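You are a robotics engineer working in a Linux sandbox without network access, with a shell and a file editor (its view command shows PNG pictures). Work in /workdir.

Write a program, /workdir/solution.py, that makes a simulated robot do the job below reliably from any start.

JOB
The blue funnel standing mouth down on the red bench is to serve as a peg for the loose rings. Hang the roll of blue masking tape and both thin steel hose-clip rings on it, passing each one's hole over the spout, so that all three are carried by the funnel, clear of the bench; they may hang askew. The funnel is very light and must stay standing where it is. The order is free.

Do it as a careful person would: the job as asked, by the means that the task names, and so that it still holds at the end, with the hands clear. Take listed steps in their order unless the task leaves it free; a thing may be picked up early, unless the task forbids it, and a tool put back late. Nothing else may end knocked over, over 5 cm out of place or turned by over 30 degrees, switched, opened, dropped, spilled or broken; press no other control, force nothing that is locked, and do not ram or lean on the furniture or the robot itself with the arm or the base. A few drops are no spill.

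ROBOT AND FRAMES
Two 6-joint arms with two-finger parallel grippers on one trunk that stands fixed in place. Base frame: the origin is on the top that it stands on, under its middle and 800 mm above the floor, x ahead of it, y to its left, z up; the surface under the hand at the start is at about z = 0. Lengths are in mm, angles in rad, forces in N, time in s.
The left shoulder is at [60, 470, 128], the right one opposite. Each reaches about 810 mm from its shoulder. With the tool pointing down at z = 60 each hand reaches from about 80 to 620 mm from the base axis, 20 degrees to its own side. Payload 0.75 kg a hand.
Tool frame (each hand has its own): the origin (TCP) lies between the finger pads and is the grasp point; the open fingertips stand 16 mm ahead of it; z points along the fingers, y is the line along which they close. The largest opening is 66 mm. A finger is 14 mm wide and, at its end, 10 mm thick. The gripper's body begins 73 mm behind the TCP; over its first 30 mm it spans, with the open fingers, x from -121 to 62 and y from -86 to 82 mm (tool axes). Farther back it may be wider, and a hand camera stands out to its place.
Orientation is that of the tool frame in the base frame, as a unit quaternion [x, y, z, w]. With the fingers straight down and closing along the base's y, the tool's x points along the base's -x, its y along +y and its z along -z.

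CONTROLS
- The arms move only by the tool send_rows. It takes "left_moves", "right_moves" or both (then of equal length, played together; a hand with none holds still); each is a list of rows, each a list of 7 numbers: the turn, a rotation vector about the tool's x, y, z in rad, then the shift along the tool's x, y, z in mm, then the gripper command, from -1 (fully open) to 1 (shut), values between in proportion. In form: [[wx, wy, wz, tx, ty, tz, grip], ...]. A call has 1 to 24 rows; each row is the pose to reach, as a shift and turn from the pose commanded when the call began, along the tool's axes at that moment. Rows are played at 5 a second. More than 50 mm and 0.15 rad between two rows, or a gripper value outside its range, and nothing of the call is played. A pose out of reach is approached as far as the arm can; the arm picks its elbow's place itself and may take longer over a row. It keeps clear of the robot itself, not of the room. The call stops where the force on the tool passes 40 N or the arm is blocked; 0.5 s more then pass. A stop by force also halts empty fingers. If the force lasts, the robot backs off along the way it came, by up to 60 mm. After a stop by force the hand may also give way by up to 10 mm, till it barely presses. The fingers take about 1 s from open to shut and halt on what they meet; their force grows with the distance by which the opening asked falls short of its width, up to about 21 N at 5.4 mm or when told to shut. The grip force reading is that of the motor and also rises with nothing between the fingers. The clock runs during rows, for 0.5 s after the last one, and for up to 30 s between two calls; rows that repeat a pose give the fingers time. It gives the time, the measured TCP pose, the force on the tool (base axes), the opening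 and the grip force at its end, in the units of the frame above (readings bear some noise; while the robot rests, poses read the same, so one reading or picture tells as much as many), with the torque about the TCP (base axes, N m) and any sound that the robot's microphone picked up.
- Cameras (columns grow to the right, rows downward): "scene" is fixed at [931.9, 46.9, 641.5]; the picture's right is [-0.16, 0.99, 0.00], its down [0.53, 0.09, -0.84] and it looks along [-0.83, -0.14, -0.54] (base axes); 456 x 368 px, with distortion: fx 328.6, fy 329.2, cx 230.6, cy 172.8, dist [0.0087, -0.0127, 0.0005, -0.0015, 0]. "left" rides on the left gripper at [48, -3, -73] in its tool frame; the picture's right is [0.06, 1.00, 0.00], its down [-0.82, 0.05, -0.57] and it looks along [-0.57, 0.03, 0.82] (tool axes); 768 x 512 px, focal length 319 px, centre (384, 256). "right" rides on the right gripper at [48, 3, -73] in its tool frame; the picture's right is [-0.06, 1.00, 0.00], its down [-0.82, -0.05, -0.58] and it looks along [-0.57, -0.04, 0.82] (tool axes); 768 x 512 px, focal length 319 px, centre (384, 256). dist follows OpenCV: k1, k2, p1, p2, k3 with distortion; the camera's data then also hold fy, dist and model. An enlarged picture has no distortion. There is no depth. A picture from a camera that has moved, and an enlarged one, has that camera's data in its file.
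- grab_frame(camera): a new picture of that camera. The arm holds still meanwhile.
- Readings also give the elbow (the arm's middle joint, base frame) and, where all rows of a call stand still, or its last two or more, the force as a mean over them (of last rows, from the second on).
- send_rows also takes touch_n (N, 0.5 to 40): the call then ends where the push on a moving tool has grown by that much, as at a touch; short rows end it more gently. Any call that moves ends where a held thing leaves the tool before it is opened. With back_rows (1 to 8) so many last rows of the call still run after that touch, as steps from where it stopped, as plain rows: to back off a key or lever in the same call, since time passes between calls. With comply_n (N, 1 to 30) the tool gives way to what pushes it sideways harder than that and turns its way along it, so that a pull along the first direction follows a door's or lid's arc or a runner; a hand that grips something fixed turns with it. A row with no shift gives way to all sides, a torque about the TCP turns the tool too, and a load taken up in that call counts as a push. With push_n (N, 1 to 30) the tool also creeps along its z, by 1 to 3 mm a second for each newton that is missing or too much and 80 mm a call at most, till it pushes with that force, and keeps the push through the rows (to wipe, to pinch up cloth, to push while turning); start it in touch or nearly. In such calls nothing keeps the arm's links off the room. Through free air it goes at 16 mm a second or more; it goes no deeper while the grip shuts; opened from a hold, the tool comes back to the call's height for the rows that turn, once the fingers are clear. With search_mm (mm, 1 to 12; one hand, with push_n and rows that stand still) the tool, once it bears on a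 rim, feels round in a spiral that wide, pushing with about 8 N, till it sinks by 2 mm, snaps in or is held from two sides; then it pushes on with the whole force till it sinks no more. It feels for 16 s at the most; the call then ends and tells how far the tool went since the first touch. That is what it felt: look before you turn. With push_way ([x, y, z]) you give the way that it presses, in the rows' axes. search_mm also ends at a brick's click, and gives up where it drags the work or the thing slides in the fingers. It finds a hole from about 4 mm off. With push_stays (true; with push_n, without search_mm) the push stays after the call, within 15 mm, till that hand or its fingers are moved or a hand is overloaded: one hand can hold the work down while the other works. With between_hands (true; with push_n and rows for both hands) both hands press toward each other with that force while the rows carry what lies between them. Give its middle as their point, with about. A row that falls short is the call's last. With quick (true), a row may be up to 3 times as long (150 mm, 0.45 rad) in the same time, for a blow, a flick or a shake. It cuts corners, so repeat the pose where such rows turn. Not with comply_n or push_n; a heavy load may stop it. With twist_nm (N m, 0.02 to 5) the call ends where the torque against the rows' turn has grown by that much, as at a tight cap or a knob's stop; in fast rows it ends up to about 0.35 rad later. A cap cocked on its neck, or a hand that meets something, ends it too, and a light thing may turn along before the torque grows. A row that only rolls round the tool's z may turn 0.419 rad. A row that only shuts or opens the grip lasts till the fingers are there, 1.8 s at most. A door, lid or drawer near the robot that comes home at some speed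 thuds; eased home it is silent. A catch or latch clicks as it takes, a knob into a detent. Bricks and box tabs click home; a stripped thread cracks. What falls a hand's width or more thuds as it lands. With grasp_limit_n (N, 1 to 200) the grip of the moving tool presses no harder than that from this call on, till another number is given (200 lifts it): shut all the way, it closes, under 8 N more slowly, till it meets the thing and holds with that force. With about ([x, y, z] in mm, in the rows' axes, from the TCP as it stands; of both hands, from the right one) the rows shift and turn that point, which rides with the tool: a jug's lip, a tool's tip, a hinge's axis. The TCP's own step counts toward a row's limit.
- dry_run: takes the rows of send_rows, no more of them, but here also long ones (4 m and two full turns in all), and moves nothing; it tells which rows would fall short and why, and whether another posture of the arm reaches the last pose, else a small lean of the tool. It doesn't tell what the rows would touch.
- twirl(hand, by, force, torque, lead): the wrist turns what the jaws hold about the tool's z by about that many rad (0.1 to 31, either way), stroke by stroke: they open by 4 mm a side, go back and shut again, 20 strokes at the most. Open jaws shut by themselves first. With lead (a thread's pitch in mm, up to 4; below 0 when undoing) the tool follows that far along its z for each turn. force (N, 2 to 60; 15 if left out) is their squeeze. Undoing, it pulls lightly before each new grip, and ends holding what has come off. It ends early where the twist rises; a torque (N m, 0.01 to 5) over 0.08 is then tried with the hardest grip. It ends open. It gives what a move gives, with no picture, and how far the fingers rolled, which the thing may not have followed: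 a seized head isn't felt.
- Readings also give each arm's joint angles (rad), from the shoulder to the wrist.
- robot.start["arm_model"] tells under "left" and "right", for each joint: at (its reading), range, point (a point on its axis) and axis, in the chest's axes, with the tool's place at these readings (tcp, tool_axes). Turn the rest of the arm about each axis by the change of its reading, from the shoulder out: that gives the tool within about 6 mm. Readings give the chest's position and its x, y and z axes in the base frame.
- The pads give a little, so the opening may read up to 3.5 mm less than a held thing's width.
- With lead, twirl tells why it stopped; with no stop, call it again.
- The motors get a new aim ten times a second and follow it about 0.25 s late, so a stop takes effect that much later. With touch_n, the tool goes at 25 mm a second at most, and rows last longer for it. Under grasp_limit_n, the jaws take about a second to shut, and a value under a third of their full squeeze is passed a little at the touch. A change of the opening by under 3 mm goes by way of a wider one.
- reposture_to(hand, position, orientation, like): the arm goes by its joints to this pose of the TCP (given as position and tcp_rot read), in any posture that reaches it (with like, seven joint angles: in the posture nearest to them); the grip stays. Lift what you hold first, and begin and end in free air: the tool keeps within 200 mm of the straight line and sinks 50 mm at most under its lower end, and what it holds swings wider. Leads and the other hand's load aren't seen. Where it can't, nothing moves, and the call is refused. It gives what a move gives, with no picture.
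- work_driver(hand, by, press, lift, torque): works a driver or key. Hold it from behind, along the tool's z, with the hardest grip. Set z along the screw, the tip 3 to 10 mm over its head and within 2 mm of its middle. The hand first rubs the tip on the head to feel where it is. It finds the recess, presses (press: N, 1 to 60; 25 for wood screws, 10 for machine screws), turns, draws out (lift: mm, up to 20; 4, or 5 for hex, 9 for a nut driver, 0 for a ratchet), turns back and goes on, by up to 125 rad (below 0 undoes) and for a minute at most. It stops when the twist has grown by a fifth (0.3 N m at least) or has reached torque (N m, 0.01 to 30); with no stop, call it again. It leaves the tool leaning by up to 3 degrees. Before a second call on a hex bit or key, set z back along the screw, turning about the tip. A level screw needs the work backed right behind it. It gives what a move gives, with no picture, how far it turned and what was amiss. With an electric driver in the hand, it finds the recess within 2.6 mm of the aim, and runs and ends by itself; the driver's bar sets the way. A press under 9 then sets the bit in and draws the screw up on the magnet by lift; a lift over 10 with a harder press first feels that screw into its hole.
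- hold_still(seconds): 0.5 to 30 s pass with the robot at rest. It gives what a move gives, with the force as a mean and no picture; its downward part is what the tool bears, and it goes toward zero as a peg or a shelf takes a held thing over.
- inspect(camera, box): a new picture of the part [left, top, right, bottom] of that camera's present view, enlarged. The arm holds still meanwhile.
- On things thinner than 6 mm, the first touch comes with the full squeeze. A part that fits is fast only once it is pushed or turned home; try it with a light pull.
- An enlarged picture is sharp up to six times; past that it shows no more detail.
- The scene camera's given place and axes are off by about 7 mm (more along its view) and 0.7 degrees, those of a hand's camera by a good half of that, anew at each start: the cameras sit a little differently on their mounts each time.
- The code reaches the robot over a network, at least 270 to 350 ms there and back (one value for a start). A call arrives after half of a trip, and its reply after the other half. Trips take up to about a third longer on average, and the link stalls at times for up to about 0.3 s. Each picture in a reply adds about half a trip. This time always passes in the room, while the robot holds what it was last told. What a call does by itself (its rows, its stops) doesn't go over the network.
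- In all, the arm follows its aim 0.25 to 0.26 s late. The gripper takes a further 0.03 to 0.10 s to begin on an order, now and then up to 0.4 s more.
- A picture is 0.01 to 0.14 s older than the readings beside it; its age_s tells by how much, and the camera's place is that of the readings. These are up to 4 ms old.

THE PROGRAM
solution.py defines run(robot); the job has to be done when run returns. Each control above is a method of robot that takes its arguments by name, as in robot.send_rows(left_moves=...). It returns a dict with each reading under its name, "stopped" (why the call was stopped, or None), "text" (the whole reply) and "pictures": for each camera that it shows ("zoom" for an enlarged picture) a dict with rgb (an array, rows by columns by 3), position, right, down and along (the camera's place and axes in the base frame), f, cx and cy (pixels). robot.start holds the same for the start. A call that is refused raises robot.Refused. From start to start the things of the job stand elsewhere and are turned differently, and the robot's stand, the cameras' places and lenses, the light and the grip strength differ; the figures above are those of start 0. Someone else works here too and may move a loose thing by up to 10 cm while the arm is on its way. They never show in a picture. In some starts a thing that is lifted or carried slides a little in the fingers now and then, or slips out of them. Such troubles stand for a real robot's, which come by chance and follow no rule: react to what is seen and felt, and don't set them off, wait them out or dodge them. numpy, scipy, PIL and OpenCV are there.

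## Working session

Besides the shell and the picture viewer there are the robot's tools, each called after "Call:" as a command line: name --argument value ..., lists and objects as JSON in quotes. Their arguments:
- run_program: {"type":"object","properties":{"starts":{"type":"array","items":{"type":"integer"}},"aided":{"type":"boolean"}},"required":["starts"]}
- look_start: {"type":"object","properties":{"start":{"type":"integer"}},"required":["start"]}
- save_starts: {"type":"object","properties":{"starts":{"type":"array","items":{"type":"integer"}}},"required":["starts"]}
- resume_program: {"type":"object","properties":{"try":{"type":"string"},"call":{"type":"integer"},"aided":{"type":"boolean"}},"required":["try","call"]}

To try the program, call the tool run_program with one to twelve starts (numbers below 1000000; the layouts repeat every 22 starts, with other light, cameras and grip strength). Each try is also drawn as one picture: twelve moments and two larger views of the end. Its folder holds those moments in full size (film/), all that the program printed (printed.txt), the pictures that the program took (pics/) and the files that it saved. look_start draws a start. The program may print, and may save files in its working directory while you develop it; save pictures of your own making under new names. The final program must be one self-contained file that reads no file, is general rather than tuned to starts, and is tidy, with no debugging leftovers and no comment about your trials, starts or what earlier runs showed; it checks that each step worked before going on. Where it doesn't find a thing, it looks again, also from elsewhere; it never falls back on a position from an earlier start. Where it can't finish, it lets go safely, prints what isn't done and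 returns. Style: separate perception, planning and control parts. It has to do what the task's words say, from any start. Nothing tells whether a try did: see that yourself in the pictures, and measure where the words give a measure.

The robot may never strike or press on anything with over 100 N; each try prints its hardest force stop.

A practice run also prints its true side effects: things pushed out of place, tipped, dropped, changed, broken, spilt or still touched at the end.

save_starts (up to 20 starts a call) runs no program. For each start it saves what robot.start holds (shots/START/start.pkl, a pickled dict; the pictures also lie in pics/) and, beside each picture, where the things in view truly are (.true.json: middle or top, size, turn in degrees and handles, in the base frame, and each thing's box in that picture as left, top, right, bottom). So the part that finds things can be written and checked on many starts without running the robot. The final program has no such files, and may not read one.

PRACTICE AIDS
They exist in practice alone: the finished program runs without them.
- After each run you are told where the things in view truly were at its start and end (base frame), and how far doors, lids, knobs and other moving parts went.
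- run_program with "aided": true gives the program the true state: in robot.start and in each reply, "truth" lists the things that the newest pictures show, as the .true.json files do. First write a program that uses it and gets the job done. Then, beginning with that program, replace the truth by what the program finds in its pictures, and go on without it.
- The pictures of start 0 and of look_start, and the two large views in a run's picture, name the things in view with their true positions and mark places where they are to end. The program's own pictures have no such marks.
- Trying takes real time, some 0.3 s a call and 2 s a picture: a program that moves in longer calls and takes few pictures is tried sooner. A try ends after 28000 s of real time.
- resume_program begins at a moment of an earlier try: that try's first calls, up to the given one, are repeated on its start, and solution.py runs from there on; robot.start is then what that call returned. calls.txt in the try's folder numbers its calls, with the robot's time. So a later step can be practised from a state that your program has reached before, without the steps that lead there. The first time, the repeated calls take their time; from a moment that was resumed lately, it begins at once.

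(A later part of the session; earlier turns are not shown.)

Call:
run_program --starts '[90,91,102,100,101,103,104,105,106,107,108,109]' --aided true

```text
start 90: the program ran to its end; ended at 338 s after 121 calls; force stops 0; side effects: none; picture: runs/049_start90/film.png
truly, at the start (base frame, mm): masking tape middle [256.0, 247.0, 13.0], turned -71.0 degrees; funnel middle [200.0, 63.0, 63.0], turned -179.0 degrees; hose clip middle [137.0, -63.0, 6.0], turned 93.0 degrees; hose clip middle [41.0, 168.0, 6.0], turned 38.0 degrees; C-clamp screw middle [278.0, -477.0, 13.0], turned to 0.0 degrees (shut 0.0, open 16920.0); tin of brake grease middle [515.0, -430.0, 15.0], turned -80.0 degrees; pink shop rag middle [404.0, -605.0, 14.0]; caliper guide pin middle [435.0, -329.0, 7.0], turned -99.0 degrees; measuring jug middle [605.0, -525.0, 73.0], turned -20.0 degrees; blue C-clamp middle [307.0, -318.0, 13.0], turned -88.0 degrees; spray button middle [441.0, 523.0, 214.0], slid to -0.0 (shut 0.0, open 3.0); lid middle [650.0, -385.0, 216.0], turned -82.0 degrees; old dirty brake caliper right sleeve middle [285.0, 379.0, 35.0], slid to 0.0 (shut 0.0, open 58.0); black worn brake pad middle [195.0, -480.0, 5.0], turned -97.0 degrees; old dirty brake caliper bleed screw middle [333.0, 402.0, 39.0], turned to 0.0 degrees (shut 0.0, open 90.0); old dirty brake caliper piston middle [263.0, 429.0, 37.0], slid to 8.4 (shut 0.0, open 16.0)
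truly, at the end (base frame, mm): masking tape middle [212.0, 64.0, 45.0], turned -60.0 degrees; funnel middle [199.0, 63.0, 63.0], turned -179.0 degrees; hose clip middle [219.0, 65.0, 65.0], turned 106.0 degrees; hose clip middle [220.0, 59.0, 74.0], turned 70.0 degrees; spray button middle [441.0, 523.0, 214.0], slid to -0.0 (shut 0.0, open 3.0); C-clamp screw middle [278.0, -477.0, 13.0], turned to 0.0 degrees (shut 0.0, open 16920.0); tin of brake grease middle [515.0, -430.0, 15.0], turned -80.0 degrees; pink shop rag middle [404.0, -605.0, 14.0]; caliper guide pin middle [435.0, -329.0, 7.0], turned -99.0 degrees; measuring jug middle [605.0, -525.0, 73.0], turned -20.0 degrees; blue C-clamp middle [307.0, -318.0, 13.0], turned -88.0 degrees; lid middle [650.0, -385.0, 216.0], turned -82.0 degrees; brake cleaner can middle [441.0, 523.0, 103.0], turned -160.0 degrees; old dirty brake caliper piston middle [263.0, 429.0, 37.0], slid to 8.4 (shut 0.0, open 16.0); black worn brake pad middle [195.0, -480.0, 5.0], turned -97.0 degrees; old dirty brake caliper middle [264.0, 429.0, 36.0], turned -94.0 degrees
truly, parts that move: C-clamp screw turns from 0 (shut) to 16920 (open) degrees: 0 at the start, 0 to 0 on the way, 0 at the end; spray button slides from 0 (shut) to 3 (open) mm: -0 at the start, -0 to -0 on the way, -0 at the end; old dirty brake caliper right sleeve slides from 0 (shut) to 58 (open) mm: 0 at the start, 0 to 0 on the way, 0 at the end; old dirty brake caliper bleed screw turns from 0 (shut) to 90 (open) degrees: 0 at the start, 0 to 0 on the way, 0 at the end; old dirty brake caliper piston slides from 0 (shut) to 16 (open) mm: 8.4 at the start, 8.4 to 8.4 on the way, 8.4 at the end; old dirty brake caliper left sleeve slides from 0 (shut) to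 58 (open) mm: 0 at the start, 0 to 0 on the way, 0 at the end; C-clamp foot slides from 0 (shut) to 118 (open) mm: 0 at the start, 0 to 0 on the way, 0 at the end; old rusty brake caliper piston slides from 0 (shut) to 16 (open) mm: 8.4 at the start, 8.4 to 8.4 on the way, 8.4 at the end
Done: roll of tape, 1 of 1 seen hanging on the funnel.
Done: hose clip, 2 of 2 seen hanging on the funnel.

start 91: the program ran to its end; ended at 438 s after 167 calls; force stops 0; side effects: none; picture: runs/049_start91/film.png
truly, at the start (base frame, mm): masking tape middle [246.0, 480.0, 13.0], turned -179.0 degrees; funnel middle [136.0, 241.0, 63.0], turned 178.0 degrees; hose clip middle [-4.0, 174.0, 6.0], turned -87.0 degrees; hose clip middle [89.0, 345.0, 6.0], turned -16.0 degrees; pink shop rag middle [404.0, -405.0, 14.0]; wire brush middle [305.0, -515.0, 20.0], turned -86.0 degrees; parts scale tare button middle [489.0, -555.0, 19.0], slid to -0.0 (shut 0.0, open 2.0); grease brush middle [410.0, -610.0, 5.0], turned -82.0 degrees; parts scale middle [575.0, -500.0, 9.0], turned -90.0 degrees; vernier gauge middle [207.0, -501.0, 3.0], turned -87.0 degrees; vernier slider middle [213.0, -455.0, 4.0], slid to 30.0 (shut 0.0, open 150.0); measuring jug middle [605.0, -325.0, 73.0], turned -20.0 degrees; C-clamp screw middle [278.0, -277.0, 13.0], turned to 0.0 degrees (shut 0.0, open 16920.0); old dirty brake caliper right sleeve middle [285.0, 579.0, 35.0], slid to 0.0 (shut 0.0, open 58.0); old dirty brake caliper bleed screw middle [333.0, 602.0, 39.0], turned to 0.0 degrees (shut 0.0, open 90.0); tin of brake grease middle [515.0, -230.0, 15.0], turned -80.0 degrees
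truly, at the end (base frame, mm): masking tape middle [146.0, 244.0, 45.0], turned 58.0 degrees; funnel middle [137.0, 244.0, 63.0], turned 179.0 degrees; hose clip middle [144.0, 253.0, 65.0], turned -169.0 degrees; hose clip middle [144.0, 234.0, 74.0], turned -16.0 degrees; pink shop rag middle [404.0, -405.0, 14.0]; wire brush middle [305.0, -515.0, 20.0], turned -86.0 degrees; parts scale tare button middle [489.0, -555.0, 19.0], slid to -0.0 (shut 0.0, open 2.0); grease brush middle [410.0, -610.0, 5.0], turned -82.0 degrees; parts scale middle [575.0, -500.0, 9.0], turned -90.0 degrees; vernier gauge middle [207.0, -501.0, 3.0], turned -87.0 degrees; vernier slider middle [213.0, -455.0, 4.0], slid to 30.0 (shut 0.0, open 150.0); measuring jug middle [605.0, -325.0, 73.0], turned -20.0 degrees; C-clamp screw middle [278.0, -277.0, 13.0], turned to 0.0 degrees (shut 0.0, open 16920.0); tin of brake grease middle [515.0, -230.0, 15.0], turned -80.0 degrees; black charger clamp middle [497.0, 446.0, 12.0], turned 56.0 degrees; old dirty brake caliper bleed screw middle [333.0, 602.0, 39.0], turned to 0.0 degrees (shut 0.0, open 90.0)
truly, parts that move: parts scale tare button slides from 0 (shut) to 2 (open) mm: -0 at the start, -0 to -0 on the way, -0 at the end; vernier slider slides from 0 (shut) to 150 (open) mm: 30 at the start, 30 to 30 on the way, 30 at the end; C-clamp screw turns from 0 (shut) to 16920 (open) degrees: 0 at the start, 0 to 0 on the way, 0 at the end; old dirty brake caliper right sleeve slides from 0 (shut) to 58 (open) mm: 0 at the start, 0 to 0 on the way, 0 at the end; old dirty brake caliper bleed screw turns from 0 (shut) to 90 (open) degrees: 0 at the start, 0 to 0 on the way, 0 at the end; old dirty brake caliper piston slides from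 0 (shut) to 16 (open) mm: 8.4 at the start, 8.4 to 8.4 on the way, 8.4 at the end; old rusty brake caliper left sleeve slides from 0 (shut) to 58 (open) mm: 0 at the start, 0 to 0 on the way, 0 at the end; old rusty brake caliper piston slides from 0 (shut) to 16 (open) mm: 8.4 at the start, 8.4 to 8.4 on the way, 8.4 at the end
Trying again: the hose clip is not in the fingers.
Done: roll of tape, 1 of 1 seen hanging on the funnel.
Done: hose clip, 2 of 2 seen hanging on the funnel.

start 102: the program ran to its end; ended at 356 s after 134 calls; force stops 0; side effects: none; picture: runs/049_start102/film.png
truly, at the start (base frame, mm): masking tape middle [270.0, 250.0, 13.0], turned -90.0 degrees; funnel middle [228.0, 86.0, 63.0], turned 88.0 degrees; hose clip middle [124.0, -127.0, 6.0], turned 14.0 degrees; hose clip middle [34.0, 173.0, 6.0], turned 55.0 degrees; C-clamp screw middle [278.0, -477.0, 13.0], turned to 0.0 degrees (shut 0.0, open 16920.0); tin of brake grease middle [515.0, -430.0, 15.0], turned -80.0 degrees; pink shop rag middle [404.0, -605.0, 14.0]; caliper guide pin middle [435.0, -329.0, 7.0], turned -99.0 degrees; C-clamp foot middle [274.0, -371.0, 13.0], slid to 0.0 (shut 0.0, open 118.0); measuring jug middle [605.0, -525.0, 73.0], turned -20.0 degrees; blue C-clamp middle [307.0, -318.0, 13.0], turned -88.0 degrees; old dirty brake caliper bleed screw middle [333.0, 402.0, 39.0], turned to 0.0 degrees (shut 0.0, open 90.0); brake cleaner can middle [441.0, 523.0, 103.0], turned -160.0 degrees; lid middle [650.0, -385.0, 216.0], turned -82.0 degrees; clean new outer brake pad middle [442.0, 407.0, 41.0], turned -110.0 degrees; red charger clamp middle [643.0, 352.0, 235.0], turned 25.0 degrees
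truly, at the end (base frame, mm): masking tape middle [229.0, 77.0, 47.0], turned -79.0 degrees; funnel middle [227.0, 87.0, 63.0], turned 87.0 degrees; hose clip middle [218.0, 73.0, 65.0], turned -81.0 degrees; hose clip middle [222.0, 69.0, 75.0], turned 0.0 degrees; brake cleaner can middle [441.0, 523.0, 103.0], turned -160.0 degrees; old dirty brake caliper middle [264.0, 429.0, 36.0], turned -94.0 degrees; clean new outer brake pad middle [442.0, 407.0, 41.0], turned -110.0 degrees; C-clamp foot middle [274.0, -371.0, 13.0], slid to 0.0 (shut 0.0, open 118.0); clean new inner brake pad middle [486.0, 391.0, 41.0], turned -110.0 degrees; blue C-clamp middle [307.0, -318.0, 13.0], turned -88.0 degrees; C-clamp screw middle [278.0, -477.0, 13.0], turned to 0.0 degrees (shut 0.0, open 16920.0); red charger clamp middle [643.0, 352.0, 235.0], turned 25.0 degrees; grey-brown brake caliper middle [504.0, 384.0, 36.0], turned -110.0 degrees; red clamp lever middle [640.0, 351.0, 208.0], turned to 5.7 degrees (shut 0.0, open 24.0); grey-brown brake caliper right sleeve middle [511.0, 329.0, 35.0], slid to 0.0 (shut 0.0, open 58.0); caliper guide pin middle [435.0, -329.0, 7.0], turned -99.0 degrees
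truly, parts that move: C-clamp screw turns from 0 (shut) to 16920 (open) degrees: 0 at the start, 0 to 0 on the way, 0 at the end; C-clamp foot slides from 0 (shut) to 118 (open) mm: 0 at the start, 0 to 0 on the way, 0 at the end; old dirty brake caliper bleed screw turns from 0 (shut) to 90 (open) degrees: 0 at the start, 0 to 0 on the way, 0 at the end; old dirty brake caliper piston slides from 0 (shut) to 16 (open) mm: 8.4 at the start, 8.4 to 8.4 on the way, 8.4 at the end; old dirty brake caliper right sleeve slides from 0 (shut) to 58 (open) mm: 0 at the start, 0 to 0 on the way, 0 at the end; old dirty brake caliper left sleeve slides from 0 (shut) to 58 (open) mm: 0 at the start, 0 to 0 on the way, 0 at the end; vernier slider slides from 0 (shut) to 150 (open) mm: 30 at the start, 30 to 30 on the way, 30 at the end; old rusty brake caliper left sleeve slides from 0 (shut) to 58 (open) mm: 0 at the start, 0 to 0 on the way, 0 at the end
Done: roll of tape, 1 of 1 seen hanging on the funnel.
Done: hose clip, 2 of 2 seen hanging on the funnel.

start 100: the program ran to its end; ended at 307 s after 117 calls; force stops 0; side effects: none; picture: runs/049_start100/film.png
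truly, at the start (base frame, mm): masking tape middle [260.0, 243.0, 13.0], turned -9.0 degrees; funnel middle [223.0, 89.0, 63.0], turned -176.0 degrees; hose clip middle [112.0, -36.0, 6.0], turned 179.0 degrees; hose clip middle [78.0, 177.0, 6.0], turned -23.0 degrees; spray button middle [441.0, 523.0, 214.0], slid to -0.0 (shut 0.0, open 3.0); C-clamp screw middle [278.0, -477.0, 13.0], turned to 0.0 degrees (shut 0.0, open 16920.0); tin of brake grease middle [515.0, -430.0, 15.0], turned -80.0 degrees; pink shop rag middle [404.0, -605.0, 14.0]; caliper guide pin middle [435.0, -329.0, 7.0], turned -99.0 degrees; C-clamp foot middle [274.0, -371.0, 13.0], slid to 0.0 (shut 0.0, open 118.0); measuring jug middle [605.0, -525.0, 73.0], turned -20.0 degrees; blue C-clamp middle [307.0, -318.0, 13.0], turned -88.0 degrees; old dirty brake caliper bleed screw middle [333.0, 402.0, 39.0], turned to 0.0 degrees (shut 0.0, open 90.0); lid middle [650.0, -385.0, 216.0], turned -82.0 degrees; old dirty brake caliper right sleeve middle [285.0, 379.0, 35.0], slid to 0.0 (shut 0.0, open 58.0); old dirty brake caliper piston middle [263.0, 429.0, 37.0], slid to 8.4 (shut 0.0, open 16.0)
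truly, at the end (base frame, mm): masking tape middle [234.0, 91.0, 45.0], turned 3.0 degrees; funnel middle [223.0, 89.0, 63.0], turned -176.0 degrees; hose clip middle [234.0, 100.0, 66.0], turned -175.0 degrees; hose clip middle [236.0, 82.0, 74.0], turned 19.0 degrees; C-clamp screw middle [278.0, -477.0, 13.0], turned to 0.0 degrees (shut 0.0, open 16920.0); tin of brake grease middle [515.0, -430.0, 15.0], turned -80.0 degrees; pink shop rag middle [404.0, -605.0, 14.0]; caliper guide pin middle [435.0, -329.0, 7.0], turned -99.0 degrees; C-clamp foot middle [274.0, -371.0, 13.0], slid to 0.0 (shut 0.0, open 118.0); measuring jug middle [605.0, -525.0, 73.0], turned -20.0 degrees; blue C-clamp middle [307.0, -318.0, 13.0], turned -88.0 degrees; lid middle [650.0, -385.0, 216.0], turned -82.0 degrees; brake cleaner can middle [441.0, 523.0, 103.0], turned -160.0 degrees; black worn brake pad middle [195.0, -480.0, 5.0], turned -97.0 degrees; old dirty brake caliper middle [264.0, 429.0, 36.0], turned -94.0 degrees; clean new outer brake pad middle [442.0, 407.0, 41.0], turned -110.0 degrees
truly, parts that move: spray button slides from 0 (shut) to 3 (open) mm: -0 at the start, -0 to -0 on the way, -0 at the end; C-clamp screw turns from 0 (shut) to 16920 (open) degrees: 0 at the start, 0 to 0 on the way, 0 at the end; C-clamp foot slides from 0 (shut) to 118 (open) mm: 0 at the start, 0 to 0 on the way, 0 at the end; old dirty brake caliper bleed screw turns from 0 (shut) to 90 (open) degrees: 0 at the start, 0 to 0 on the way, 0 at the end; old dirty brake caliper right sleeve slides from 0 (shut) to 58 (open) mm: 0 at the start, 0 to 0 on the way, 0 at the end; old dirty brake caliper piston slides from 0 (shut) to 16 (open) mm: 8.4 at the start, 8.4 to 8.4 on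 the way, 8.4 at the end; old dirty brake caliper left sleeve slides from 0 (shut) to 58 (open) mm: 0 at the start, 0 to 0 on the way, 0 at the end; vernier slider slides from 0 (shut) to 150 (open) mm: 30 at the start, 30 to 30 on the way, 30 at the end
Done: roll of tape, 1 of 1 seen hanging on the funnel.
Done: hose clip, 2 of 2 seen hanging on the funnel.

start 101: the program ran to its end; ended at 423 s after 168 calls; force stops 0; side effects: none; picture: runs/049_start101/film.png
truly, at the start (base frame, mm): masking tape middle [263.0, 255.0, 13.0], turned 88.0 degrees; funnel middle [205.0, 85.0, 63.0], turned -90.0 degrees; hose clip middle [81.0, 63.0, 6.0], turned 28.0 degrees; hose clip middle [30.0, 281.0, 6.0], turned 152.0 degrees; C-clamp screw middle [278.0, -477.0, 13.0], turned to 0.0 degrees (shut 0.0, open 16920.0); tin of brake grease middle [515.0, -430.0, 15.0], turned -80.0 degrees; pink shop rag middle [404.0, -605.0, 14.0]; caliper guide pin middle [435.0, -329.0, 7.0], turned -99.0 degrees; C-clamp foot middle [274.0, -371.0, 13.0], slid to 0.0 (shut 0.0, open 118.0); measuring jug middle [605.0, -525.0, 73.0], turned -20.0 degrees; blue C-clamp middle [307.0, -318.0, 13.0], turned -88.0 degrees; lid middle [650.0, -385.0, 216.0], turned -82.0 degrees; black worn brake pad middle [195.0, -480.0, 5.0], turned -97.0 degrees; brake fluid bottle middle [650.0, -385.0, 112.0], turned -82.0 degrees; old dirty brake caliper right sleeve middle [285.0, 379.0, 35.0], slid to 0.0 (shut 0.0, open 58.0); rusty worn brake pad middle [200.0, -305.0, 5.0], turned -82.0 degrees
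truly, at the end (base frame, mm): masking tape middle [204.0, 98.0, 46.0], turned 63.0 degrees; funnel middle [208.0, 86.0, 63.0], turned -89.0 degrees; hose clip middle [212.0, 91.0, 66.0], turned 40.0 degrees; hose clip middle [207.0, 106.0, 75.0], turned -177.0 degrees; C-clamp screw middle [278.0, -477.0, 13.0], turned to 0.0 degrees (shut 0.0, open 16920.0); tin of brake grease middle [515.0, -430.0, 15.0], turned -80.0 degrees; pink shop rag middle [404.0, -605.0, 14.0]; caliper guide pin middle [435.0, -329.0, 7.0], turned -99.0 degrees; C-clamp foot middle [274.0, -371.0, 13.0], slid to 0.0 (shut 0.0, open 118.0); measuring jug middle [605.0, -525.0, 73.0], turned -20.0 degrees; blue C-clamp middle [307.0, -318.0, 13.0], turned -88.0 degrees; old dirty brake caliper right sleeve middle [285.0, 379.0, 35.0], slid to 0.0 (shut 0.0, open 58.0); lid middle [650.0, -385.0, 216.0], turned -82.0 degrees; old dirty brake caliper piston middle [263.0, 429.0, 37.0], slid to 8.4 (shut 0.0, open 16.0); old dirty brake caliper middle [264.0, 429.0, 36.0], turned -94.0 degrees; black worn brake pad middle [195.0, -480.0, 5.0], turned -97.0 degrees
truly, parts that move: C-clamp screw turns from 0 (shut) to 16920 (open) degrees: 0 at the start, 0 to 0 on the way, 0 at the end; C-clamp foot slides from 0 (shut) to 118 (open) mm: 0 at the start, 0 to 0 on the way, 0 at the end; old dirty brake caliper right sleeve slides from 0 (shut) to 58 (open) mm: 0 at the start, 0 to 0 on the way, 0 at the end; old dirty brake caliper piston slides from 0 (shut) to 16 (open) mm: 8.4 at the start, 8.4 to 8.4 on the way, 8.4 at the end; old dirty brake caliper bleed screw turns from 0 (shut) to 90 (open) degrees: 0 at the start, 0 to 0 on the way, 0 at the end; old dirty brake caliper left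 sleeve slides from 0 (shut) to 58 (open) mm: 0 at the start, 0 to 0 on the way, 0 at the end; vernier slider slides from 0 (shut) to 150 (open) mm: 30 at the start, 30 to 30 on the way, 30 at the end; old rusty brake caliper left sleeve slides from 0 (shut) to 58 (open) mm: 0 at the start, 0 to 0 on the way, 0 at the end
Trying again: the hose clip is not where it was.
Trying again: stopped in row 10 (left hand): the held thing left the tool.
Done: roll of tape, 1 of 1 seen hanging on the funnel.
Done: hose clip, 2 of 2 seen hanging on the funnel.

start 103: the program ran to its end; ended at 358 s after 131 calls; force stops 0; side effects: none; picture: runs/049_start103/film.png
truly, at the start (base frame, mm): masking tape middle [256.0, 240.0, 13.0], turned 7.0 degrees; funnel middle [172.0, 72.0, 63.0], turned 160.0 degrees; hose clip middle [101.0, -132.0, 6.0], turned -142.0 degrees; hose clip middle [75.0, 206.0, 6.0], turned -115.0 degrees; C-clamp screw middle [278.0, -477.0, 13.0], turned to 0.0 degrees (shut 0.0, open 16920.0); tin of brake grease middle [515.0, -430.0, 15.0], turned -80.0 degrees; spray button middle [441.0, 523.0, 214.0], slid to -0.0 (shut 0.0, open 3.0); pink shop rag middle [404.0, -605.0, 14.0]; caliper guide pin middle [435.0, -329.0, 7.0], turned -99.0 degrees; C-clamp foot middle [274.0, -371.0, 13.0], slid to 0.0 (shut 0.0, open 118.0); measuring jug middle [605.0, -525.0, 73.0], turned -20.0 degrees; blue C-clamp middle [307.0, -318.0, 13.0], turned -88.0 degrees; old dirty brake caliper right sleeve middle [285.0, 379.0, 35.0], slid to 0.0 (shut 0.0, open 58.0); old dirty brake caliper bleed screw middle [333.0, 402.0, 39.0], turned to 0.0 degrees (shut 0.0, open 90.0); lid middle [650.0, -385.0, 216.0], turned -82.0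 degrees; old dirty brake caliper piston middle [263.0, 429.0, 37.0], slid to 8.4 (shut 0.0, open 16.0)
truly, at the end (base frame, mm): masking tape middle [185.0, 69.0, 46.0], turned 9.0 degrees; funnel middle [170.0, 71.0, 63.0], turned 161.0 degrees; hose clip middle [189.0, 75.0, 75.0], turned 136.0 degrees; hose clip middle [174.0, 72.0, 66.0], turned -131.0 degrees; old dirty brake caliper right sleeve middle [285.0, 379.0, 35.0], slid to 0.0 (shut 0.0, open 58.0); brake cleaner can middle [441.0, 523.0, 103.0], turned -160.0 degrees; old dirty brake caliper piston middle [263.0, 429.0, 37.0], slid to 8.4 (shut 0.0, open 16.0); old dirty brake caliper middle [264.0, 429.0, 36.0], turned -94.0 degrees; clean new outer brake pad middle [442.0, 407.0, 41.0], turned -110.0 degrees; C-clamp foot middle [274.0, -371.0, 13.0], slid to 0.0 (shut 0.0, open 118.0); blue C-clamp middle [307.0, -318.0, 13.0], turned -88.0 degrees; clean new inner brake pad middle [486.0, 391.0, 41.0], turned -110.0 degrees; C-clamp screw middle [278.0, -477.0, 13.0], turned to 0.0 degrees (shut 0.0, open 16920.0); caliper guide pin middle [435.0, -329.0, 7.0], turned -99.0 degrees; red charger clamp middle [643.0, 352.0, 235.0], turned 25.0 degrees; grey-brown brake caliper middle [504.0, 384.0, 36.0], turned -110.0 degrees
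truly, parts that move: C-clamp screw turns from 0 (shut) to 16920 (open) degrees: 0 at the start, 0 to 0 on the way, 0 at the end; spray button slides from 0 (shut) to 3 (open) mm: -0 at the start, -0 to -0 on the way, -0 at the end; C-clamp foot slides from 0 (shut) to 118 (open) mm: 0 at the start, 0 to 0 on the way, 0 at the end; old dirty brake caliper right sleeve slides from 0 (shut) to 58 (open) mm: 0 at the start, 0 to 0 on the way, 0 at the end; old dirty brake caliper bleed screw turns from 0 (shut) to 90 (open) degrees: 0 at the start, 0 to 0 on the way, 0 at the end; old dirty brake caliper piston slides from 0 (shut) to 16 (open) mm: 8.4 at the start, 8.4 to 8.4 on the way, 8.4 at the end; old dirty brake caliper left sleeve slides from 0 (shut) to 58 (open) mm: 0 at the start, 0 to 0 on the way, 0 at the end; old rusty brake caliper piston slides from 0 (shut) to 16 (open) mm: 8.4 at the start, 8.4 to 8.4 on the way, 8.4 at the end
Done: roll of tape, 1 of 1 seen hanging on the funnel.
Done: hose clip, 2 of 2 seen hanging on the funnel.

start 104: the program ran to its end; ended at 558 s after 228 calls; force stops 0; side effects: none; picture: runs/049_start104/film.png
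truly, at the start (base frame, mm): masking tape middle [232.0, 235.0, 13.0], turned -65.0 degrees; funnel middle [210.0, 51.0, 63.0], turned 95.0 degrees; hose clip middle [93.0, 20.0, 6.0], turned -135.0 degrees; hose clip middle [112.0, 271.0, 6.0], turned 89.0 degrees; C-clamp screw middle [278.0, -477.0, 13.0], turned to 0.0 degrees (shut 0.0, open 16920.0); tin of brake grease middle [515.0, -430.0, 15.0], turned -80.0 degrees; pink shop rag middle [404.0, -605.0, 14.0]; spray button middle [441.0, 523.0, 214.0], slid to -0.0 (shut 0.0, open 3.0); caliper guide pin middle [435.0, -329.0, 7.0], turned -99.0 degrees; C-clamp foot middle [274.0, -371.0, 13.0], slid to 0.0 (shut 0.0, open 118.0); measuring jug middle [605.0, -525.0, 73.0], turned -20.0 degrees; blue C-clamp middle [307.0, -318.0, 13.0], turned -88.0 degrees; old dirty brake caliper piston middle [263.0, 429.0, 37.0], slid to 8.4 (shut 0.0, open 16.0); old dirty brake caliper right sleeve middle [285.0, 379.0, 35.0], slid to 0.0 (shut 0.0, open 58.0); old dirty brake caliper bleed screw middle [333.0, 402.0, 39.0], turned to 0.0 degrees (shut 0.0, open 90.0); old dirty brake caliper middle [264.0, 429.0, 36.0], turned -94.0 degrees
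truly, at the end (base frame, mm): masking tape middle [205.0, 42.0, 47.0], turned -131.0 degrees; funnel middle [209.0, 52.0, 63.0], turned 96.0 degrees; hose clip middle [199.0, 45.0, 72.0], turned 101.0 degrees; hose clip middle [212.0, 48.0, 66.0], turned 127.0 degrees; C-clamp screw middle [278.0, -477.0, 13.0], turned to 0.0 degrees (shut 0.0, open 16920.0); tin of brake grease middle [515.0, -430.0, 15.0], turned -80.0 degrees; pink shop rag middle [404.0, -605.0, 14.0]; caliper guide pin middle [435.0, -329.0, 7.0], turned -99.0 degrees; C-clamp foot middle [274.0, -371.0, 13.0], slid to 0.0 (shut 0.0, open 118.0); measuring jug middle [605.0, -525.0, 73.0], turned -20.0 degrees; blue C-clamp middle [307.0, -318.0, 13.0], turned -88.0 degrees; brake cleaner can middle [441.0, 523.0, 103.0], turned -160.0 degrees; old dirty brake caliper piston middle [263.0, 429.0, 37.0], slid to 8.4 (shut 0.0, open 16.0); old dirty brake caliper middle [264.0, 429.0, 36.0], turned -94.0 degrees; black worn brake pad middle [195.0, -480.0, 5.0], turned -97.0 degrees; clean new outer brake pad middle [442.0, 407.0, 41.0], turned -110.0 degrees
truly, parts that move: C-clamp screw turns from 0 (shut) to 16920 (open) degrees: 0 at the start, 0 to 0 on the way, 0 at the end; spray button slides from 0 (shut) to 3 (open) mm: -0 at the start, -0 to -0 on the way, -0 at the end; C-clamp foot slides from 0 (shut) to 118 (open) mm: 0 at the start, 0 to 0 on the way, 0 at the end; old dirty brake caliper piston slides from 0 (shut) to 16 (open) mm: 8.4 at the start, 8.4 to 8.4 on the way, 8.4 at the end; old dirty brake caliper right sleeve slides from 0 (shut) to 58 (open) mm: 0 at the start, 0 to 0 on the way, 0 at the end; old dirty brake caliper bleed screw turns from 0 (shut) to 90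 (open) degrees: 0 at the start, 0 to 0 on the way, 0 at the end; old dirty brake caliper left sleeve slides from 0 (shut) to 58 (open) mm: 0 at the start, 0 to 0 on the way, 0 at the end; vernier slider slides from 0 (shut) to 150 (open) mm: 30 at the start, 30 to 30 on the way, 30 at the end
Trying again: stopped in row 10 (left hand): the held thing left the tool.
Trying again: the roll of tape is not where it was.
Trying again: stopped in row 9 (left hand): the held thing left the tool.
Done: roll of tape, 1 of 1 seen hanging on the funnel.
Done: hose clip, 2 of 2 seen hanging on the funnel.

start 105: the program ran to its end; ended at 369 s after 146 calls; force stops 0; side effects: none; picture: runs/049_start105/film.png
truly, at the start (base frame, mm): masking tape middle [244.0, 437.0, 13.0], turned -92.0 degrees; funnel middle [195.0, 276.0, 63.0], turned 6.0 degrees; hose clip middle [31.0, 137.0, 6.0], turned 39.0 degrees; hose clip middle [73.0, 342.0, 6.0], turned 133.0 degrees; pink shop rag middle [404.0, -405.0, 14.0]; wire brush middle [305.0, -515.0, 20.0], turned -86.0 degrees; parts scale tare button middle [489.0, -555.0, 19.0], slid to -0.0 (shut 0.0, open 2.0); grease brush middle [410.0, -610.0, 5.0], turned -82.0 degrees; parts scale middle [575.0, -500.0, 9.0], turned -90.0 degrees; vernier gauge middle [207.0, -501.0, 3.0], turned -87.0 degrees; vernier slider middle [213.0, -455.0, 4.0], slid to 30.0 (shut 0.0, open 150.0); measuring jug middle [605.0, -325.0, 73.0], turned -20.0 degrees; red charger clamp middle [643.0, 552.0, 235.0], turned 25.0 degrees; red clamp lever middle [640.0, 551.0, 208.0], turned to 5.7 degrees (shut 0.0, open 24.0); C-clamp screw middle [278.0, -277.0, 13.0], turned to 0.0 degrees (shut 0.0, open 16920.0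); old dirty brake caliper bleed screw middle [333.0, 602.0, 39.0], turned to 0.0 degrees (shut 0.0, open 90.0)
truly, at the end (base frame, mm): masking tape middle [191.0, 276.0, 45.0], turned -176.0 degrees; funnel middle [204.0, 277.0, 63.0], turned 6.0 degrees; hose clip middle [201.0, 273.0, 66.0], turned 63.0 degrees; hose clip middle [191.0, 286.0, 75.0], turned -148.0 degrees; pink shop rag middle [404.0, -405.0, 14.0]; wire brush middle [305.0, -515.0, 20.0], turned -86.0 degrees; parts scale tare button middle [489.0, -555.0, 19.0], slid to -0.0 (shut 0.0, open 2.0); grease brush middle [410.0, -610.0, 5.0], turned -82.0 degrees; parts scale middle [575.0, -500.0, 9.0], turned -90.0 degrees; vernier gauge middle [207.0, -501.0, 3.0], turned -87.0 degrees; vernier slider middle [213.0, -455.0, 4.0], slid to 30.0 (shut 0.0, open 150.0); measuring jug middle [605.0, -325.0, 73.0], turned -20.0 degrees; C-clamp screw middle [278.0, -277.0, 13.0], turned to 0.0 degrees (shut 0.0, open 16920.0); tin of brake grease middle [515.0, -230.0, 15.0], turned -80.0 degrees; black charger clamp middle [497.0, 446.0, 12.0], turned 56.0 degrees; black worn brake pad middle [195.0, -280.0, 5.0], turned -97.0 degrees
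truly, parts that move: parts scale tare button slides from 0 (shut) to 2 (open) mm: -0 at the start, -0 to -0 on the way, -0 at the end; vernier slider slides from 0 (shut) to 150 (open) mm: 30 at the start, 30 to 30 on the way, 30 at the end; red clamp lever turns from 0 (shut) to 24 (open) degrees: 5.7 at the start, 5.7 to 5.7 on the way, 5.7 at the end; C-clamp screw turns from 0 (shut) to 16920 (open) degrees: 0 at the start, 0 to 0 on the way, 0 at the end; old dirty brake caliper bleed screw turns from 0 (shut) to 90 (open) degrees: 0 at the start, 0 to 0 on the way, 0 at the end; old dirty brake caliper right sleeve slides from 0 (shut) to 58 (open) mm: 0 at the start, 0 to 0 on the way, 0 at the end; old dirty brake caliper piston slides from 0 (shut) to 16 (open) mm: 8.4 at the start, 8.4 to 8.4 on the way, 8.4 at the end; old rusty brake caliper bleed screw turns from 0 (shut) to 90 (open) degrees: 0 at the start, 0 to 0 on the way, 0 at the end
Done: roll of tape, 1 of 1 seen hanging on the funnel.
Done: hose clip, 2 of 2 seen hanging on the funnel.

start 106: the program ran to its end; ended at 396 s after 147 calls; force stops 0; side effects: none; picture: runs/049_start106/film.png
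truly, at the start (base frame, mm): masking tape middle [246.0, 251.0, 13.0], turned -120.0 degrees; funnel middle [200.0, 90.0, 63.0], turned -90.0 degrees; hose clip middle [103.0, 68.0, 6.0], turned 84.0 degrees; hose clip middle [81.0, 145.0, 6.0], turned 154.0 degrees; spray button middle [441.0, 523.0, 214.0], slid to -0.0 (shut 0.0, open 3.0); C-clamp screw middle [278.0, -477.0, 13.0], turned to 0.0 degrees (shut 0.0, open 16920.0); tin of brake grease middle [515.0, -430.0, 15.0], turned -80.0 degrees; pink shop rag middle [404.0, -605.0, 14.0]; caliper guide pin middle [435.0, -329.0, 7.0], turned -99.0 degrees; C-clamp foot middle [274.0, -371.0, 13.0], slid to 0.0 (shut 0.0, open 118.0); measuring jug middle [605.0, -525.0, 73.0], turned -20.0 degrees; blue C-clamp middle [307.0, -318.0, 13.0], turned -88.0 degrees; brake cleaner can middle [441.0, 523.0, 103.0], turned -160.0 degrees; black worn brake pad middle [195.0, -480.0, 5.0], turned -97.0 degrees; brake fluid bottle middle [650.0, -385.0, 112.0], turned -82.0 degrees; old dirty brake caliper bleed screw middle [333.0, 402.0, 39.0], turned to 0.0 degrees (shut 0.0, open 90.0)
truly, at the end (base frame, mm): masking tape middle [202.0, 101.0, 46.0], turned -119.0 degrees; funnel middle [198.0, 89.0, 63.0], turned -90.0 degrees; hose clip middle [197.0, 109.0, 76.0], turned -172.0 degrees; hose clip middle [200.0, 109.0, 66.0], turned 152.0 degrees; spray button middle [441.0, 523.0, 214.0], slid to -0.0 (shut 0.0, open 3.0); C-clamp screw middle [278.0, -477.0, 13.0], turned to 0.0 degrees (shut 0.0, open 16920.0); tin of brake grease middle [515.0, -430.0, 15.0], turned -80.0 degrees; pink shop rag middle [404.0, -605.0, 14.0]; caliper guide pin middle [435.0, -329.0, 7.0], turned -99.0 degrees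; C-clamp foot middle [274.0, -371.0, 13.0], slid to 0.0 (shut 0.0, open 118.0); measuring jug middle [605.0, -525.0, 73.0], turned -20.0 degrees; blue C-clamp middle [307.0, -318.0, 13.0], turned -88.0 degrees; brake cleaner can middle [441.0, 523.0, 103.0], turned -160.0 degrees; old dirty brake caliper piston middle [263.0, 429.0, 37.0], slid to 8.4 (shut 0.0, open 16.0); black worn brake pad middle [195.0, -480.0, 5.0], turned -97.0 degrees; old dirty brake caliper middle [264.0, 429.0, 36.0], turned -94.0 degrees
truly, parts that move: spray button slides from 0 (shut) to 3 (open) mm: -0 at the start, -0 to -0 on the way, -0 at the end; C-clamp screw turns from 0 (shut) to 16920 (open) degrees: 0 at the start, 0 to 0 on the way, 0 at the end; C-clamp foot slides from 0 (shut) to 118 (open) mm: 0 at the start, 0 to 0 on the way, 0 at the end; old dirty brake caliper bleed screw turns from 0 (shut) to 90 (open) degrees: 0 at the start, 0 to 0 on the way, 0 at the end; old dirty brake caliper piston slides from 0 (shut) to 16 (open) mm: 8.4 at the start, 8.4 to 8.4 on the way, 8.4 at the end; old dirty brake caliper right sleeve slides from 0 (shut) to 58 (open) mm: 0 at the start, 0 to 0 on the way, 0 at the end; old dirty brake caliper left sleeve slides from 0 (shut) to 58 (open) mm: 0 at the start, 0 to 0 on the way, 0 at the end; vernier slider slides from 0 (shut) to 150 (open) mm: 30 at the start, 30 to 30 on the way, 30 at the end
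Done: roll of tape, 1 of 1 seen hanging on the funnel.
Done: hose clip, 2 of 2 seen hanging on the funnel.

start 107: the program ran to its end; ended at 366 s after 137 calls; force stops 0; side effects: none; picture: runs/049_start107/film.png
truly, at the start (base frame, mm): masking tape middle [254.0, 253.0, 13.0], turned 153.0 degrees; funnel middle [177.0, 81.0, 63.0], turned -169.0 degrees; hose clip middle [107.0, -120.0, 6.0], turned -21.0 degrees; hose clip middle [44.0, 185.0, 6.0], turned 68.0 degrees; spray button middle [441.0, 523.0, 214.0], slid to -0.0 (shut 0.0, open 3.0); C-clamp screw middle [278.0, -477.0, 13.0], turned to 0.0 degrees (shut 0.0, open 16920.0); tin of brake grease middle [515.0, -430.0, 15.0], turned -80.0 degrees; pink shop rag middle [404.0, -605.0, 14.0]; caliper guide pin middle [435.0, -329.0, 7.0], turned -99.0 degrees; measuring jug middle [605.0, -525.0, 73.0], turned -20.0 degrees; C-clamp foot middle [274.0, -371.0, 13.0], slid to 0.0 (shut 0.0, open 118.0); blue C-clamp middle [307.0, -318.0, 13.0], turned -88.0 degrees; lid middle [650.0, -385.0, 216.0], turned -82.0 degrees; old dirty brake caliper bleed screw middle [333.0, 402.0, 39.0], turned to 0.0 degrees (shut 0.0, open 90.0); brake cleaner can middle [441.0, 523.0, 103.0], turned -160.0 degrees; old dirty brake caliper right sleeve middle [285.0, 379.0, 35.0], slid to 0.0 (shut 0.0, open 58.0)
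truly, at the end (base frame, mm): masking tape middle [191.0, 86.0, 47.0], turned 171.0 degrees; funnel middle [178.0, 82.0, 63.0], turned -169.0 degrees; hose clip middle [184.0, 93.0, 65.0], turned -151.0 degrees; hose clip middle [191.0, 76.0, 75.0], turned 29.0 degrees; brake cleaner can middle [441.0, 523.0, 103.0], turned -160.0 degrees; old dirty brake caliper middle [264.0, 429.0, 36.0], turned -94.0 degrees; clean new outer brake pad middle [442.0, 407.0, 41.0], turned -110.0 degrees; C-clamp foot middle [274.0, -371.0, 13.0], slid to 0.0 (shut 0.0, open 118.0); clean new inner brake pad middle [486.0, 391.0, 41.0], turned -110.0 degrees; blue C-clamp middle [307.0, -318.0, 13.0], turned -88.0 degrees; C-clamp screw middle [278.0, -477.0, 13.0], turned to 0.0 degrees (shut 0.0, open 16920.0); red charger clamp middle [643.0, 352.0, 235.0], turned 25.0 degrees; grey-brown brake caliper middle [504.0, 384.0, 36.0], turned -110.0 degrees; grey-brown brake caliper right sleeve middle [511.0, 329.0, 35.0], slid to 0.0 (shut 0.0, open 58.0); caliper guide pin middle [435.0, -329.0, 7.0], turned -99.0 degrees; red clamp lever middle [640.0, 351.0, 208.0], turned to 5.7 degrees (shut 0.0, open 24.0)
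truly, parts that move: spray button slides from 0 (shut) to 3 (open) mm: -0 at the start, -0 to -0 on the way, -0 at the end; C-clamp screw turns from 0 (shut) to 16920 (open) degrees: 0 at the start, 0 to 0 on the way, 0 at the end; C-clamp foot slides from 0 (shut) to 118 (open) mm: 0 at the start, 0 to 0 on the way, 0 at the end; old dirty brake caliper bleed screw turns from 0 (shut) to 90 (open) degrees: 0 at the start, 0 to 0 on the way, 0 at the end; old dirty brake caliper right sleeve slides from 0 (shut) to 58 (open) mm: 0 at the start, 0 to 0 on the way, 0 at the end; old dirty brake caliper piston slides from 0 (shut) to 16 (open) mm: 8.4 at the start, 8.4 to 8.4 on the way, 8.4 at the end; old dirty brake caliper left sleeve slides from 0 (shut) to 58 (open) mm: 0 at the start, 0 to 0 on the way, 0 at the end; vernier slider slides from 0 (shut) to 150 (open) mm: 30 at the start, 30 to 30 on the way, 30 at the end
Done: roll of tape, 1 of 1 seen hanging on the funnel.
Done: hose clip, 2 of 2 seen hanging on the funnel.

start 108: the program ran to its end; ended at 392 s after 153 calls; force stops 0; side effects: none; picture: runs/049_start108/film.png
truly, at the start (base frame, mm): masking tape middle [221.0, 268.0, 13.0], turned -15.0 degrees; funnel middle [207.0, 93.0, 63.0], turned 84.0 degrees; hose clip middle [122.0, -93.0, 6.0], turned 95.0 degrees; hose clip middle [56.0, 226.0, 6.0], turned 29.0 degrees; tin of brake grease middle [515.0, -430.0, 15.0], turned -80.0 degrees; pink shop rag middle [404.0, -605.0, 14.0]; caliper guide pin middle [435.0, -329.0, 7.0], turned -99.0 degrees; spray button middle [441.0, 523.0, 214.0], slid to -0.0 (shut 0.0, open 3.0); measuring jug middle [605.0, -525.0, 73.0], turned -20.0 degrees; old dirty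 brake caliper right sleeve middle [285.0, 379.0, 35.0], slid to 0.0 (shut 0.0, open 58.0); old dirty brake caliper bleed screw middle [333.0, 402.0, 39.0], turned to 0.0 degrees (shut 0.0, open 90.0); blue C-clamp middle [307.0, -318.0, 13.0], turned -88.0 degrees; old dirty brake caliper piston middle [263.0, 429.0, 37.0], slid to 8.4 (shut 0.0, open 16.0); old dirty brake caliper middle [264.0, 429.0, 36.0], turned -94.0 degrees; old dirty brake caliper left sleeve middle [292.0, 476.0, 35.0], slid to 0.0 (shut 0.0, open 58.0); brake fluid bottle middle [650.0, -385.0, 112.0], turned -82.0 degrees
truly, at the end (base frame, mm): masking tape middle [207.0, 85.0, 46.0], turned -74.0 degrees; funnel middle [211.0, 92.0, 63.0], turned 84.0 degrees; hose clip middle [212.0, 73.0, 66.0], turned -7.0 degrees; hose clip middle [222.0, 79.0, 75.0], turned 61.0 degrees; old dirty brake caliper bleed screw middle [333.0, 402.0, 39.0], turned to 0.0 degrees (shut 0.0, open 90.0); old dirty brake caliper piston middle [263.0, 429.0, 37.0], slid to 8.4 (shut 0.0, open 16.0); old dirty brake caliper middle [264.0, 429.0, 36.0], turned -94.0 degrees; clean new outer brake pad middle [442.0, 407.0, 41.0], turned -110.0 degrees; C-clamp foot middle [274.0, -371.0, 13.0], slid to 0.0 (shut 0.0, open 118.0); blue C-clamp middle [307.0, -318.0, 13.0], turned -88.0 degrees; clean new inner brake pad middle [486.0, 391.0, 41.0], turned -110.0 degrees; C-clamp screw middle [278.0, -477.0, 13.0], turned to 0.0 degrees (shut 0.0, open 16920.0); grey-brown brake caliper middle [504.0, 384.0, 36.0], turned -110.0 degrees; caliper guide pin middle [435.0, -329.0, 7.0], turned -99.0 degrees; rusty worn brake pad middle [200.0, -305.0, 5.0], turned -82.0 degrees; lid middle [650.0, -385.0, 216.0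], turned -82.0 degrees
truly, parts that move: spray button slides from 0 (shut) to 3 (open) mm: -0 at the start, -0 to -0 on the way, -0 at the end; old dirty brake caliper right sleeve slides from 0 (shut) to 58 (open) mm: 0 at the start, 0 to 0 on the way, 0 at the end; old dirty brake caliper bleed screw turns from 0 (shut) to 90 (open) degrees: 0 at the start, 0 to 0 on the way, 0 at the end; old dirty brake caliper piston slides from 0 (shut) to 16 (open) mm: 8.4 at the start, 8.4 to 8.4 on the way, 8.4 at the end; old dirty brake caliper left sleeve slides from 0 (shut) to 58 (open) mm: 0 at the start, 0 to 0 on the way, 0 at the end; old rusty brake caliper right sleeve slides from 0 (shut) to 58 (open) mm: 0 at the start, 0 to 0 on the way, 0 at the end; C-clamp screw turns from 0 (shut) to 16920 (open) degrees: 0 at the start, 0 to 0 on the way, 0 at the end; C-clamp foot slides from 0 (shut) to 118 (open) mm: 0 at the start, 0 to 0 on the way, 0 at the end
Trying again: the hose clip is not where it was.
Done: roll of tape, 1 of 1 seen hanging on the funnel.
Done: hose clip, 2 of 2 seen hanging on the funnel.

start 109: the program ran to its end; ended at 478 s after 200 calls; force stops 0; side effects: none; picture: runs/049_start109/film.png
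truly, at the start (base frame, mm): masking tape middle [271.0, 427.0, 13.0], turned -164.0 degrees; funnel middle [206.0, 249.0, 63.0], turned 33.0 degrees; hose clip middle [24.0, 163.0, 6.0], turned 140.0 degrees; hose clip middle [60.0, 370.0, 6.0], turned -73.0 degrees; pink shop rag middle [404.0, -405.0, 14.0]; wire brush middle [305.0, -515.0, 20.0], turned -86.0 degrees; parts scale tare button middle [489.0, -555.0, 19.0], slid to -0.0 (shut 0.0, open 2.0); grease brush middle [410.0, -610.0, 5.0], turned -82.0 degrees; parts scale middle [575.0, -500.0, 9.0], turned -90.0 degrees; vernier gauge middle [207.0, -501.0, 3.0], turned -87.0 degrees; vernier slider middle [213.0, -455.0, 4.0], slid to 30.0 (shut 0.0, open 150.0); measuring jug middle [605.0, -325.0, 73.0], turned -20.0 degrees; C-clamp screw middle [278.0, -277.0, 13.0], turned to 0.0 degrees (shut 0.0, open 16920.0); old dirty brake caliper right sleeve middle [285.0, 579.0, 35.0], slid to 0.0 (shut 0.0, open 58.0); old dirty brake caliper bleed screw middle [333.0, 602.0, 39.0], turned to 0.0 degrees (shut 0.0, open 90.0); tin of brake grease middle [515.0, -230.0, 15.0], turned -80.0 degrees
truly, at the end (base frame, mm): masking tape middle [198.0, 245.0, 45.0], turned 92.0 degrees; funnel middle [211.0, 249.0, 63.0], turned 33.0 degrees; hose clip middle [199.0, 252.0, 74.0], turned -153.0 degrees; hose clip middle [208.0, 238.0, 65.0], turned 46.0 degrees; pink shop rag middle [404.0, -405.0, 14.0]; wire brush middle [305.0, -515.0, 20.0], turned -86.0 degrees; parts scale tare button middle [489.0, -555.0, 19.0], slid to -0.0 (shut 0.0, open 2.0); grease brush middle [410.0, -610.0, 5.0], turned -82.0 degrees; parts scale middle [575.0, -500.0, 9.0], turned -90.0 degrees; vernier gauge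 middle [207.0, -501.0, 3.0], turned -87.0 degrees; vernier slider middle [213.0, -455.0, 4.0], slid to 30.0 (shut 0.0, open 150.0); measuring jug middle [605.0, -325.0, 73.0], turned -20.0 degrees; C-clamp screw middle [278.0, -277.0, 13.0], turned to 0.0 degrees (shut 0.0, open 16920.0); tin of brake grease middle [515.0, -230.0, 15.0], turned -80.0 degrees; black charger clamp middle [497.0, 446.0, 12.0], turned 56.0 degrees; black worn brake pad middle [195.0, -280.0, 5.0], turned -97.0 degrees
truly, parts that move: parts scale tare button slides from 0 (shut) to 2 (open) mm: -0 at the start, -0 to -0 on the way, -0 at the end; vernier slider slides from 0 (shut) to 150 (open) mm: 30 at the start, 30 to 30 on the way, 30 at the end; C-clamp screw turns from 0 (shut) to 16920 (open) degrees: 0 at the start, 0 to 0 on the way, 0 at the end; old dirty brake caliper right sleeve slides from 0 (shut) to 58 (open) mm: 0 at the start, 0 to 0 on the way, 0 at the end; old dirty brake caliper bleed screw turns from 0 (shut) to 90 (open) degrees: 0 at the start, 0 to 0 on the way, 0 at the end; old dirty brake caliper piston slides from 0 (shut) to 16 (open) mm: 8.4 at the start, 8.4 to 8.4 on the way, 8.4 at the end; old rusty brake caliper bleed screw turns from 0 (shut) to 90 (open) degrees: 0 at the start, 0 to 0 on the way, 0 at the end; old rusty brake caliper left sleeve slides from 0 (shut) to 58 (open) mm: 0 at the start, 0 to 0 on the way, 0 at the end
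Trying again: stopped in row 9 (left hand): the held thing left the tool.
Trying again: the hose clip is not in the fingers.
Done: roll of tape, 1 of 1 seen hanging on the funnel.
Done: hose clip, 2 of 2 seen hanging on the funnel.
```

```bash
cd /workdir; for s in 105 109 108; do echo == $s; grep -n -B3 'truth funnel' runs/049_start$s/log.txt | grep -v 'err \[' | cut -c1-140 | tail -n +2 | head -22; done
```

```text
== 105
--
176-  #68 look 25 zoom
177-     fit held s=0.23 at [185.2 277.2  88.3] tilt [-7.7 -2.4] | in tool [-4.2 46.  24.7] [0.1 0.2]
178-  #69 rows l n=11 d=[ 5.7 -5.6 56. ] t=181.0 p=[140.4 265.6  57.8] w=16.0 F=[-4. -1. 21.] 
179:      truth funnel [199. 275.  63.] t0
--
182-> let_go
183-  #70 rows l n=3 d=[0. 0. 0.] t=183.4 p=[140.6 265.5  57.9] w=25.6 F=[0. 0. 1.] 
184:      truth funnel [205. 277.  63.] t0
185-      truth masking tape [191. 275.  45.] t5
186-  #71 rows l n=13 d=[  -3.2   -2.  -100.3] t=186.9 p=[124.5 263.8 143.4] w=25.7 F=[  2.  -1. -11.] 
187:      truth funnel [203. 277.  63.] t0
== 109
--
256-> let_go
257-  #104 rows l n=3 d=[0. 0. 0.] t=242.7 p=[148.7 255.7  56.7] w=26.6 F=[-1.  2. -2.] 
258:      truth funnel [210. 249.  63.] t0
== 108
--
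117-> let_go
118-  #43 rows l n=3 d=[0. 0. 0.] t=117.4 p=[159.7 107.7  58.3] w=25.9 F=[-0. -5.  6.] 
119:      truth funnel [211.  91.  63.] t0
```

```bash
cd /workdir; for s in 104 101; do echo == $s; grep -n -B4 -A6 'PRINT Trying' runs/049_start$s/log.txt | grep -v 'err \[' | cut -c1-150 | head -34; done
```

```text
== 104
86-> put_down
87-  #33 rows l n=23 d=[ 73.5 149.4 -54. ] t=106.6 p=[110.6  17.3 193.3] w=29.7 F=[-1.  4. -2.] stopped in row 10 (left hand): the held thing left the
88-    TEXT []
89-      truth hose clip [137.  13.   6.] t0 [112. 271.   6.] t0
90:PRINT Trying again: stopped in row 10 (left hand): the held thing left the tool.
91-> let_go
92-  #34 rows l n=3 d=[0. 0. 0.] t=108.4 p=[110.9  16.6 194.4] w=65.8 F=[-3. 13. -8.] 
93-  #35 rows l n=2 d=[ 0. -0.  0.] t=109.6 p=[110.9  16.5 194.7] w=65.8 F=[-1. 11. -7.] 
95-  #36 rows l n=2 d=[  0.9  -0.9 -10.1] t=110.8 p=[111.1  15.6 202.2] w=65.8 F=[-2. 12. -8.] 
--
194-      truth masking tape [230. 303.  13.] t0
196-  #77 look 29 zoom
197-     fit tape s=0.45 at [233.3 305.5   0.3] tilt [-1.  -2.5] | in tool [ 61.3 -16.8  69. ] [-0.7  0.1]
198:PRINT Trying again: the roll of tape is not where it was.
199-> let_go
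200-  #78 rows l n=13 d=[ -0.8   0.2 -98.4] t=237.2 p=[273.6 254.7 153.7] w=45.9 F=[ 1. -2. -8.] 
202-  #79 rows l n=5 d=[  1.7   1.5 -46.3] t=239.0 p=[273.3 254.8 199.5] w=45.9 F=[ 2. -1. -9.] 
204-  #80 rows l n=3 d=[0. 0. 0.] t=240.8 p=[273.3 254.7 200.3] w=66.0 F=[ 5. -3. -5.] 
--
354-> carry_to_spout
355-  #144 rows l n=20 d=[ -94.  -123.3 -161.6] t=370.2 p=[ 71.8 155.  184.7] w=30.0 F=[-0. -2.  6.] stopped in row 9 (left hand): the held thing left
356-    TEXT []
357-      truth hose clip [107.  84.   5.] t175 [112. 271.   6.] t0
358:PRINT Trying again: stopped in row 9 (left hand): the held thing left the tool.
359-> let_go
360-  #145 rows l n=3 d=[0. 0. 0.] t=372.0 p=[ 72.  154.9 184.1] w=65.9 F=[ 1. -2.  6.] 
361-  #146 rows l n=2 d=[-0. -0. -0.] t=373.2 p=[ 72.  155.  183.8] w=65.9 F=[ 0. -0.  6.] 
363-  #147 rows l n=3 d=[  6.7   0.2 -22.5] t=374.7 p=[ 72.  154.6 196.2] w=65.9 F=[-2.  0. -8.] 
== 101
71-      truth hose clip [ 65. 115.   6.] t0 [ 30. 281.   6.] t0
73-      truth hose clip [ 57. 140.   6.] t0 [ 30. 281.   6.] t0
74-  #28 look 14 zoom
75:PRINT Trying again: the hose clip is not where it was.
76-> let_go
77-  #29 rows l n=13 d=[  -0.7    0.3 -103.5] t=97.7 p=[ 70.4  56.  161.5] w=66.0 F=[ -1.   1. -10.] 
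79-  #30 rows l n=4 d=[  2.7  -1.  -39.5] t=99.4 p=[ 70.8  56.2 200.3] w=66.0 F=[ 1.  1. -9.] 
81-< let_go  cpu 0.0
--
128-> carry_to_spout
129-  #51 rows l n=19 d=[-188.5  -72.5 -104.6] t=151.2 p=[211.6 225.7 202.4] w=8.0 F=[  8. -11.   6.] stopped in row 10 (left hand): the held thing le
130-    TEXT []
131-      truth masking tape [113. 231.  13.] t0
132:PRINT Trying again: stopped in row 10 (left hand): the held thing left the tool.
133-> let_go
134-  #52 rows l n=3 d=[0. 0. 0.] t=152.9 p=[211.5 226.8 201.8] w=26.0 F=[  7. -12.   6.] 
135-  #53 rows l n=2 d=[ 0. -0.  0.] t=154.1 p=[211.4 227.  201.6] w=26.0 F=[  7. -12.   4.] 
137-  #54 rows l n=2 d=[ 0.  0. -0.] t=155.4 p=[211.4 227.2 201.5] w=26.0 F=[  7. -10.   3.] 
```

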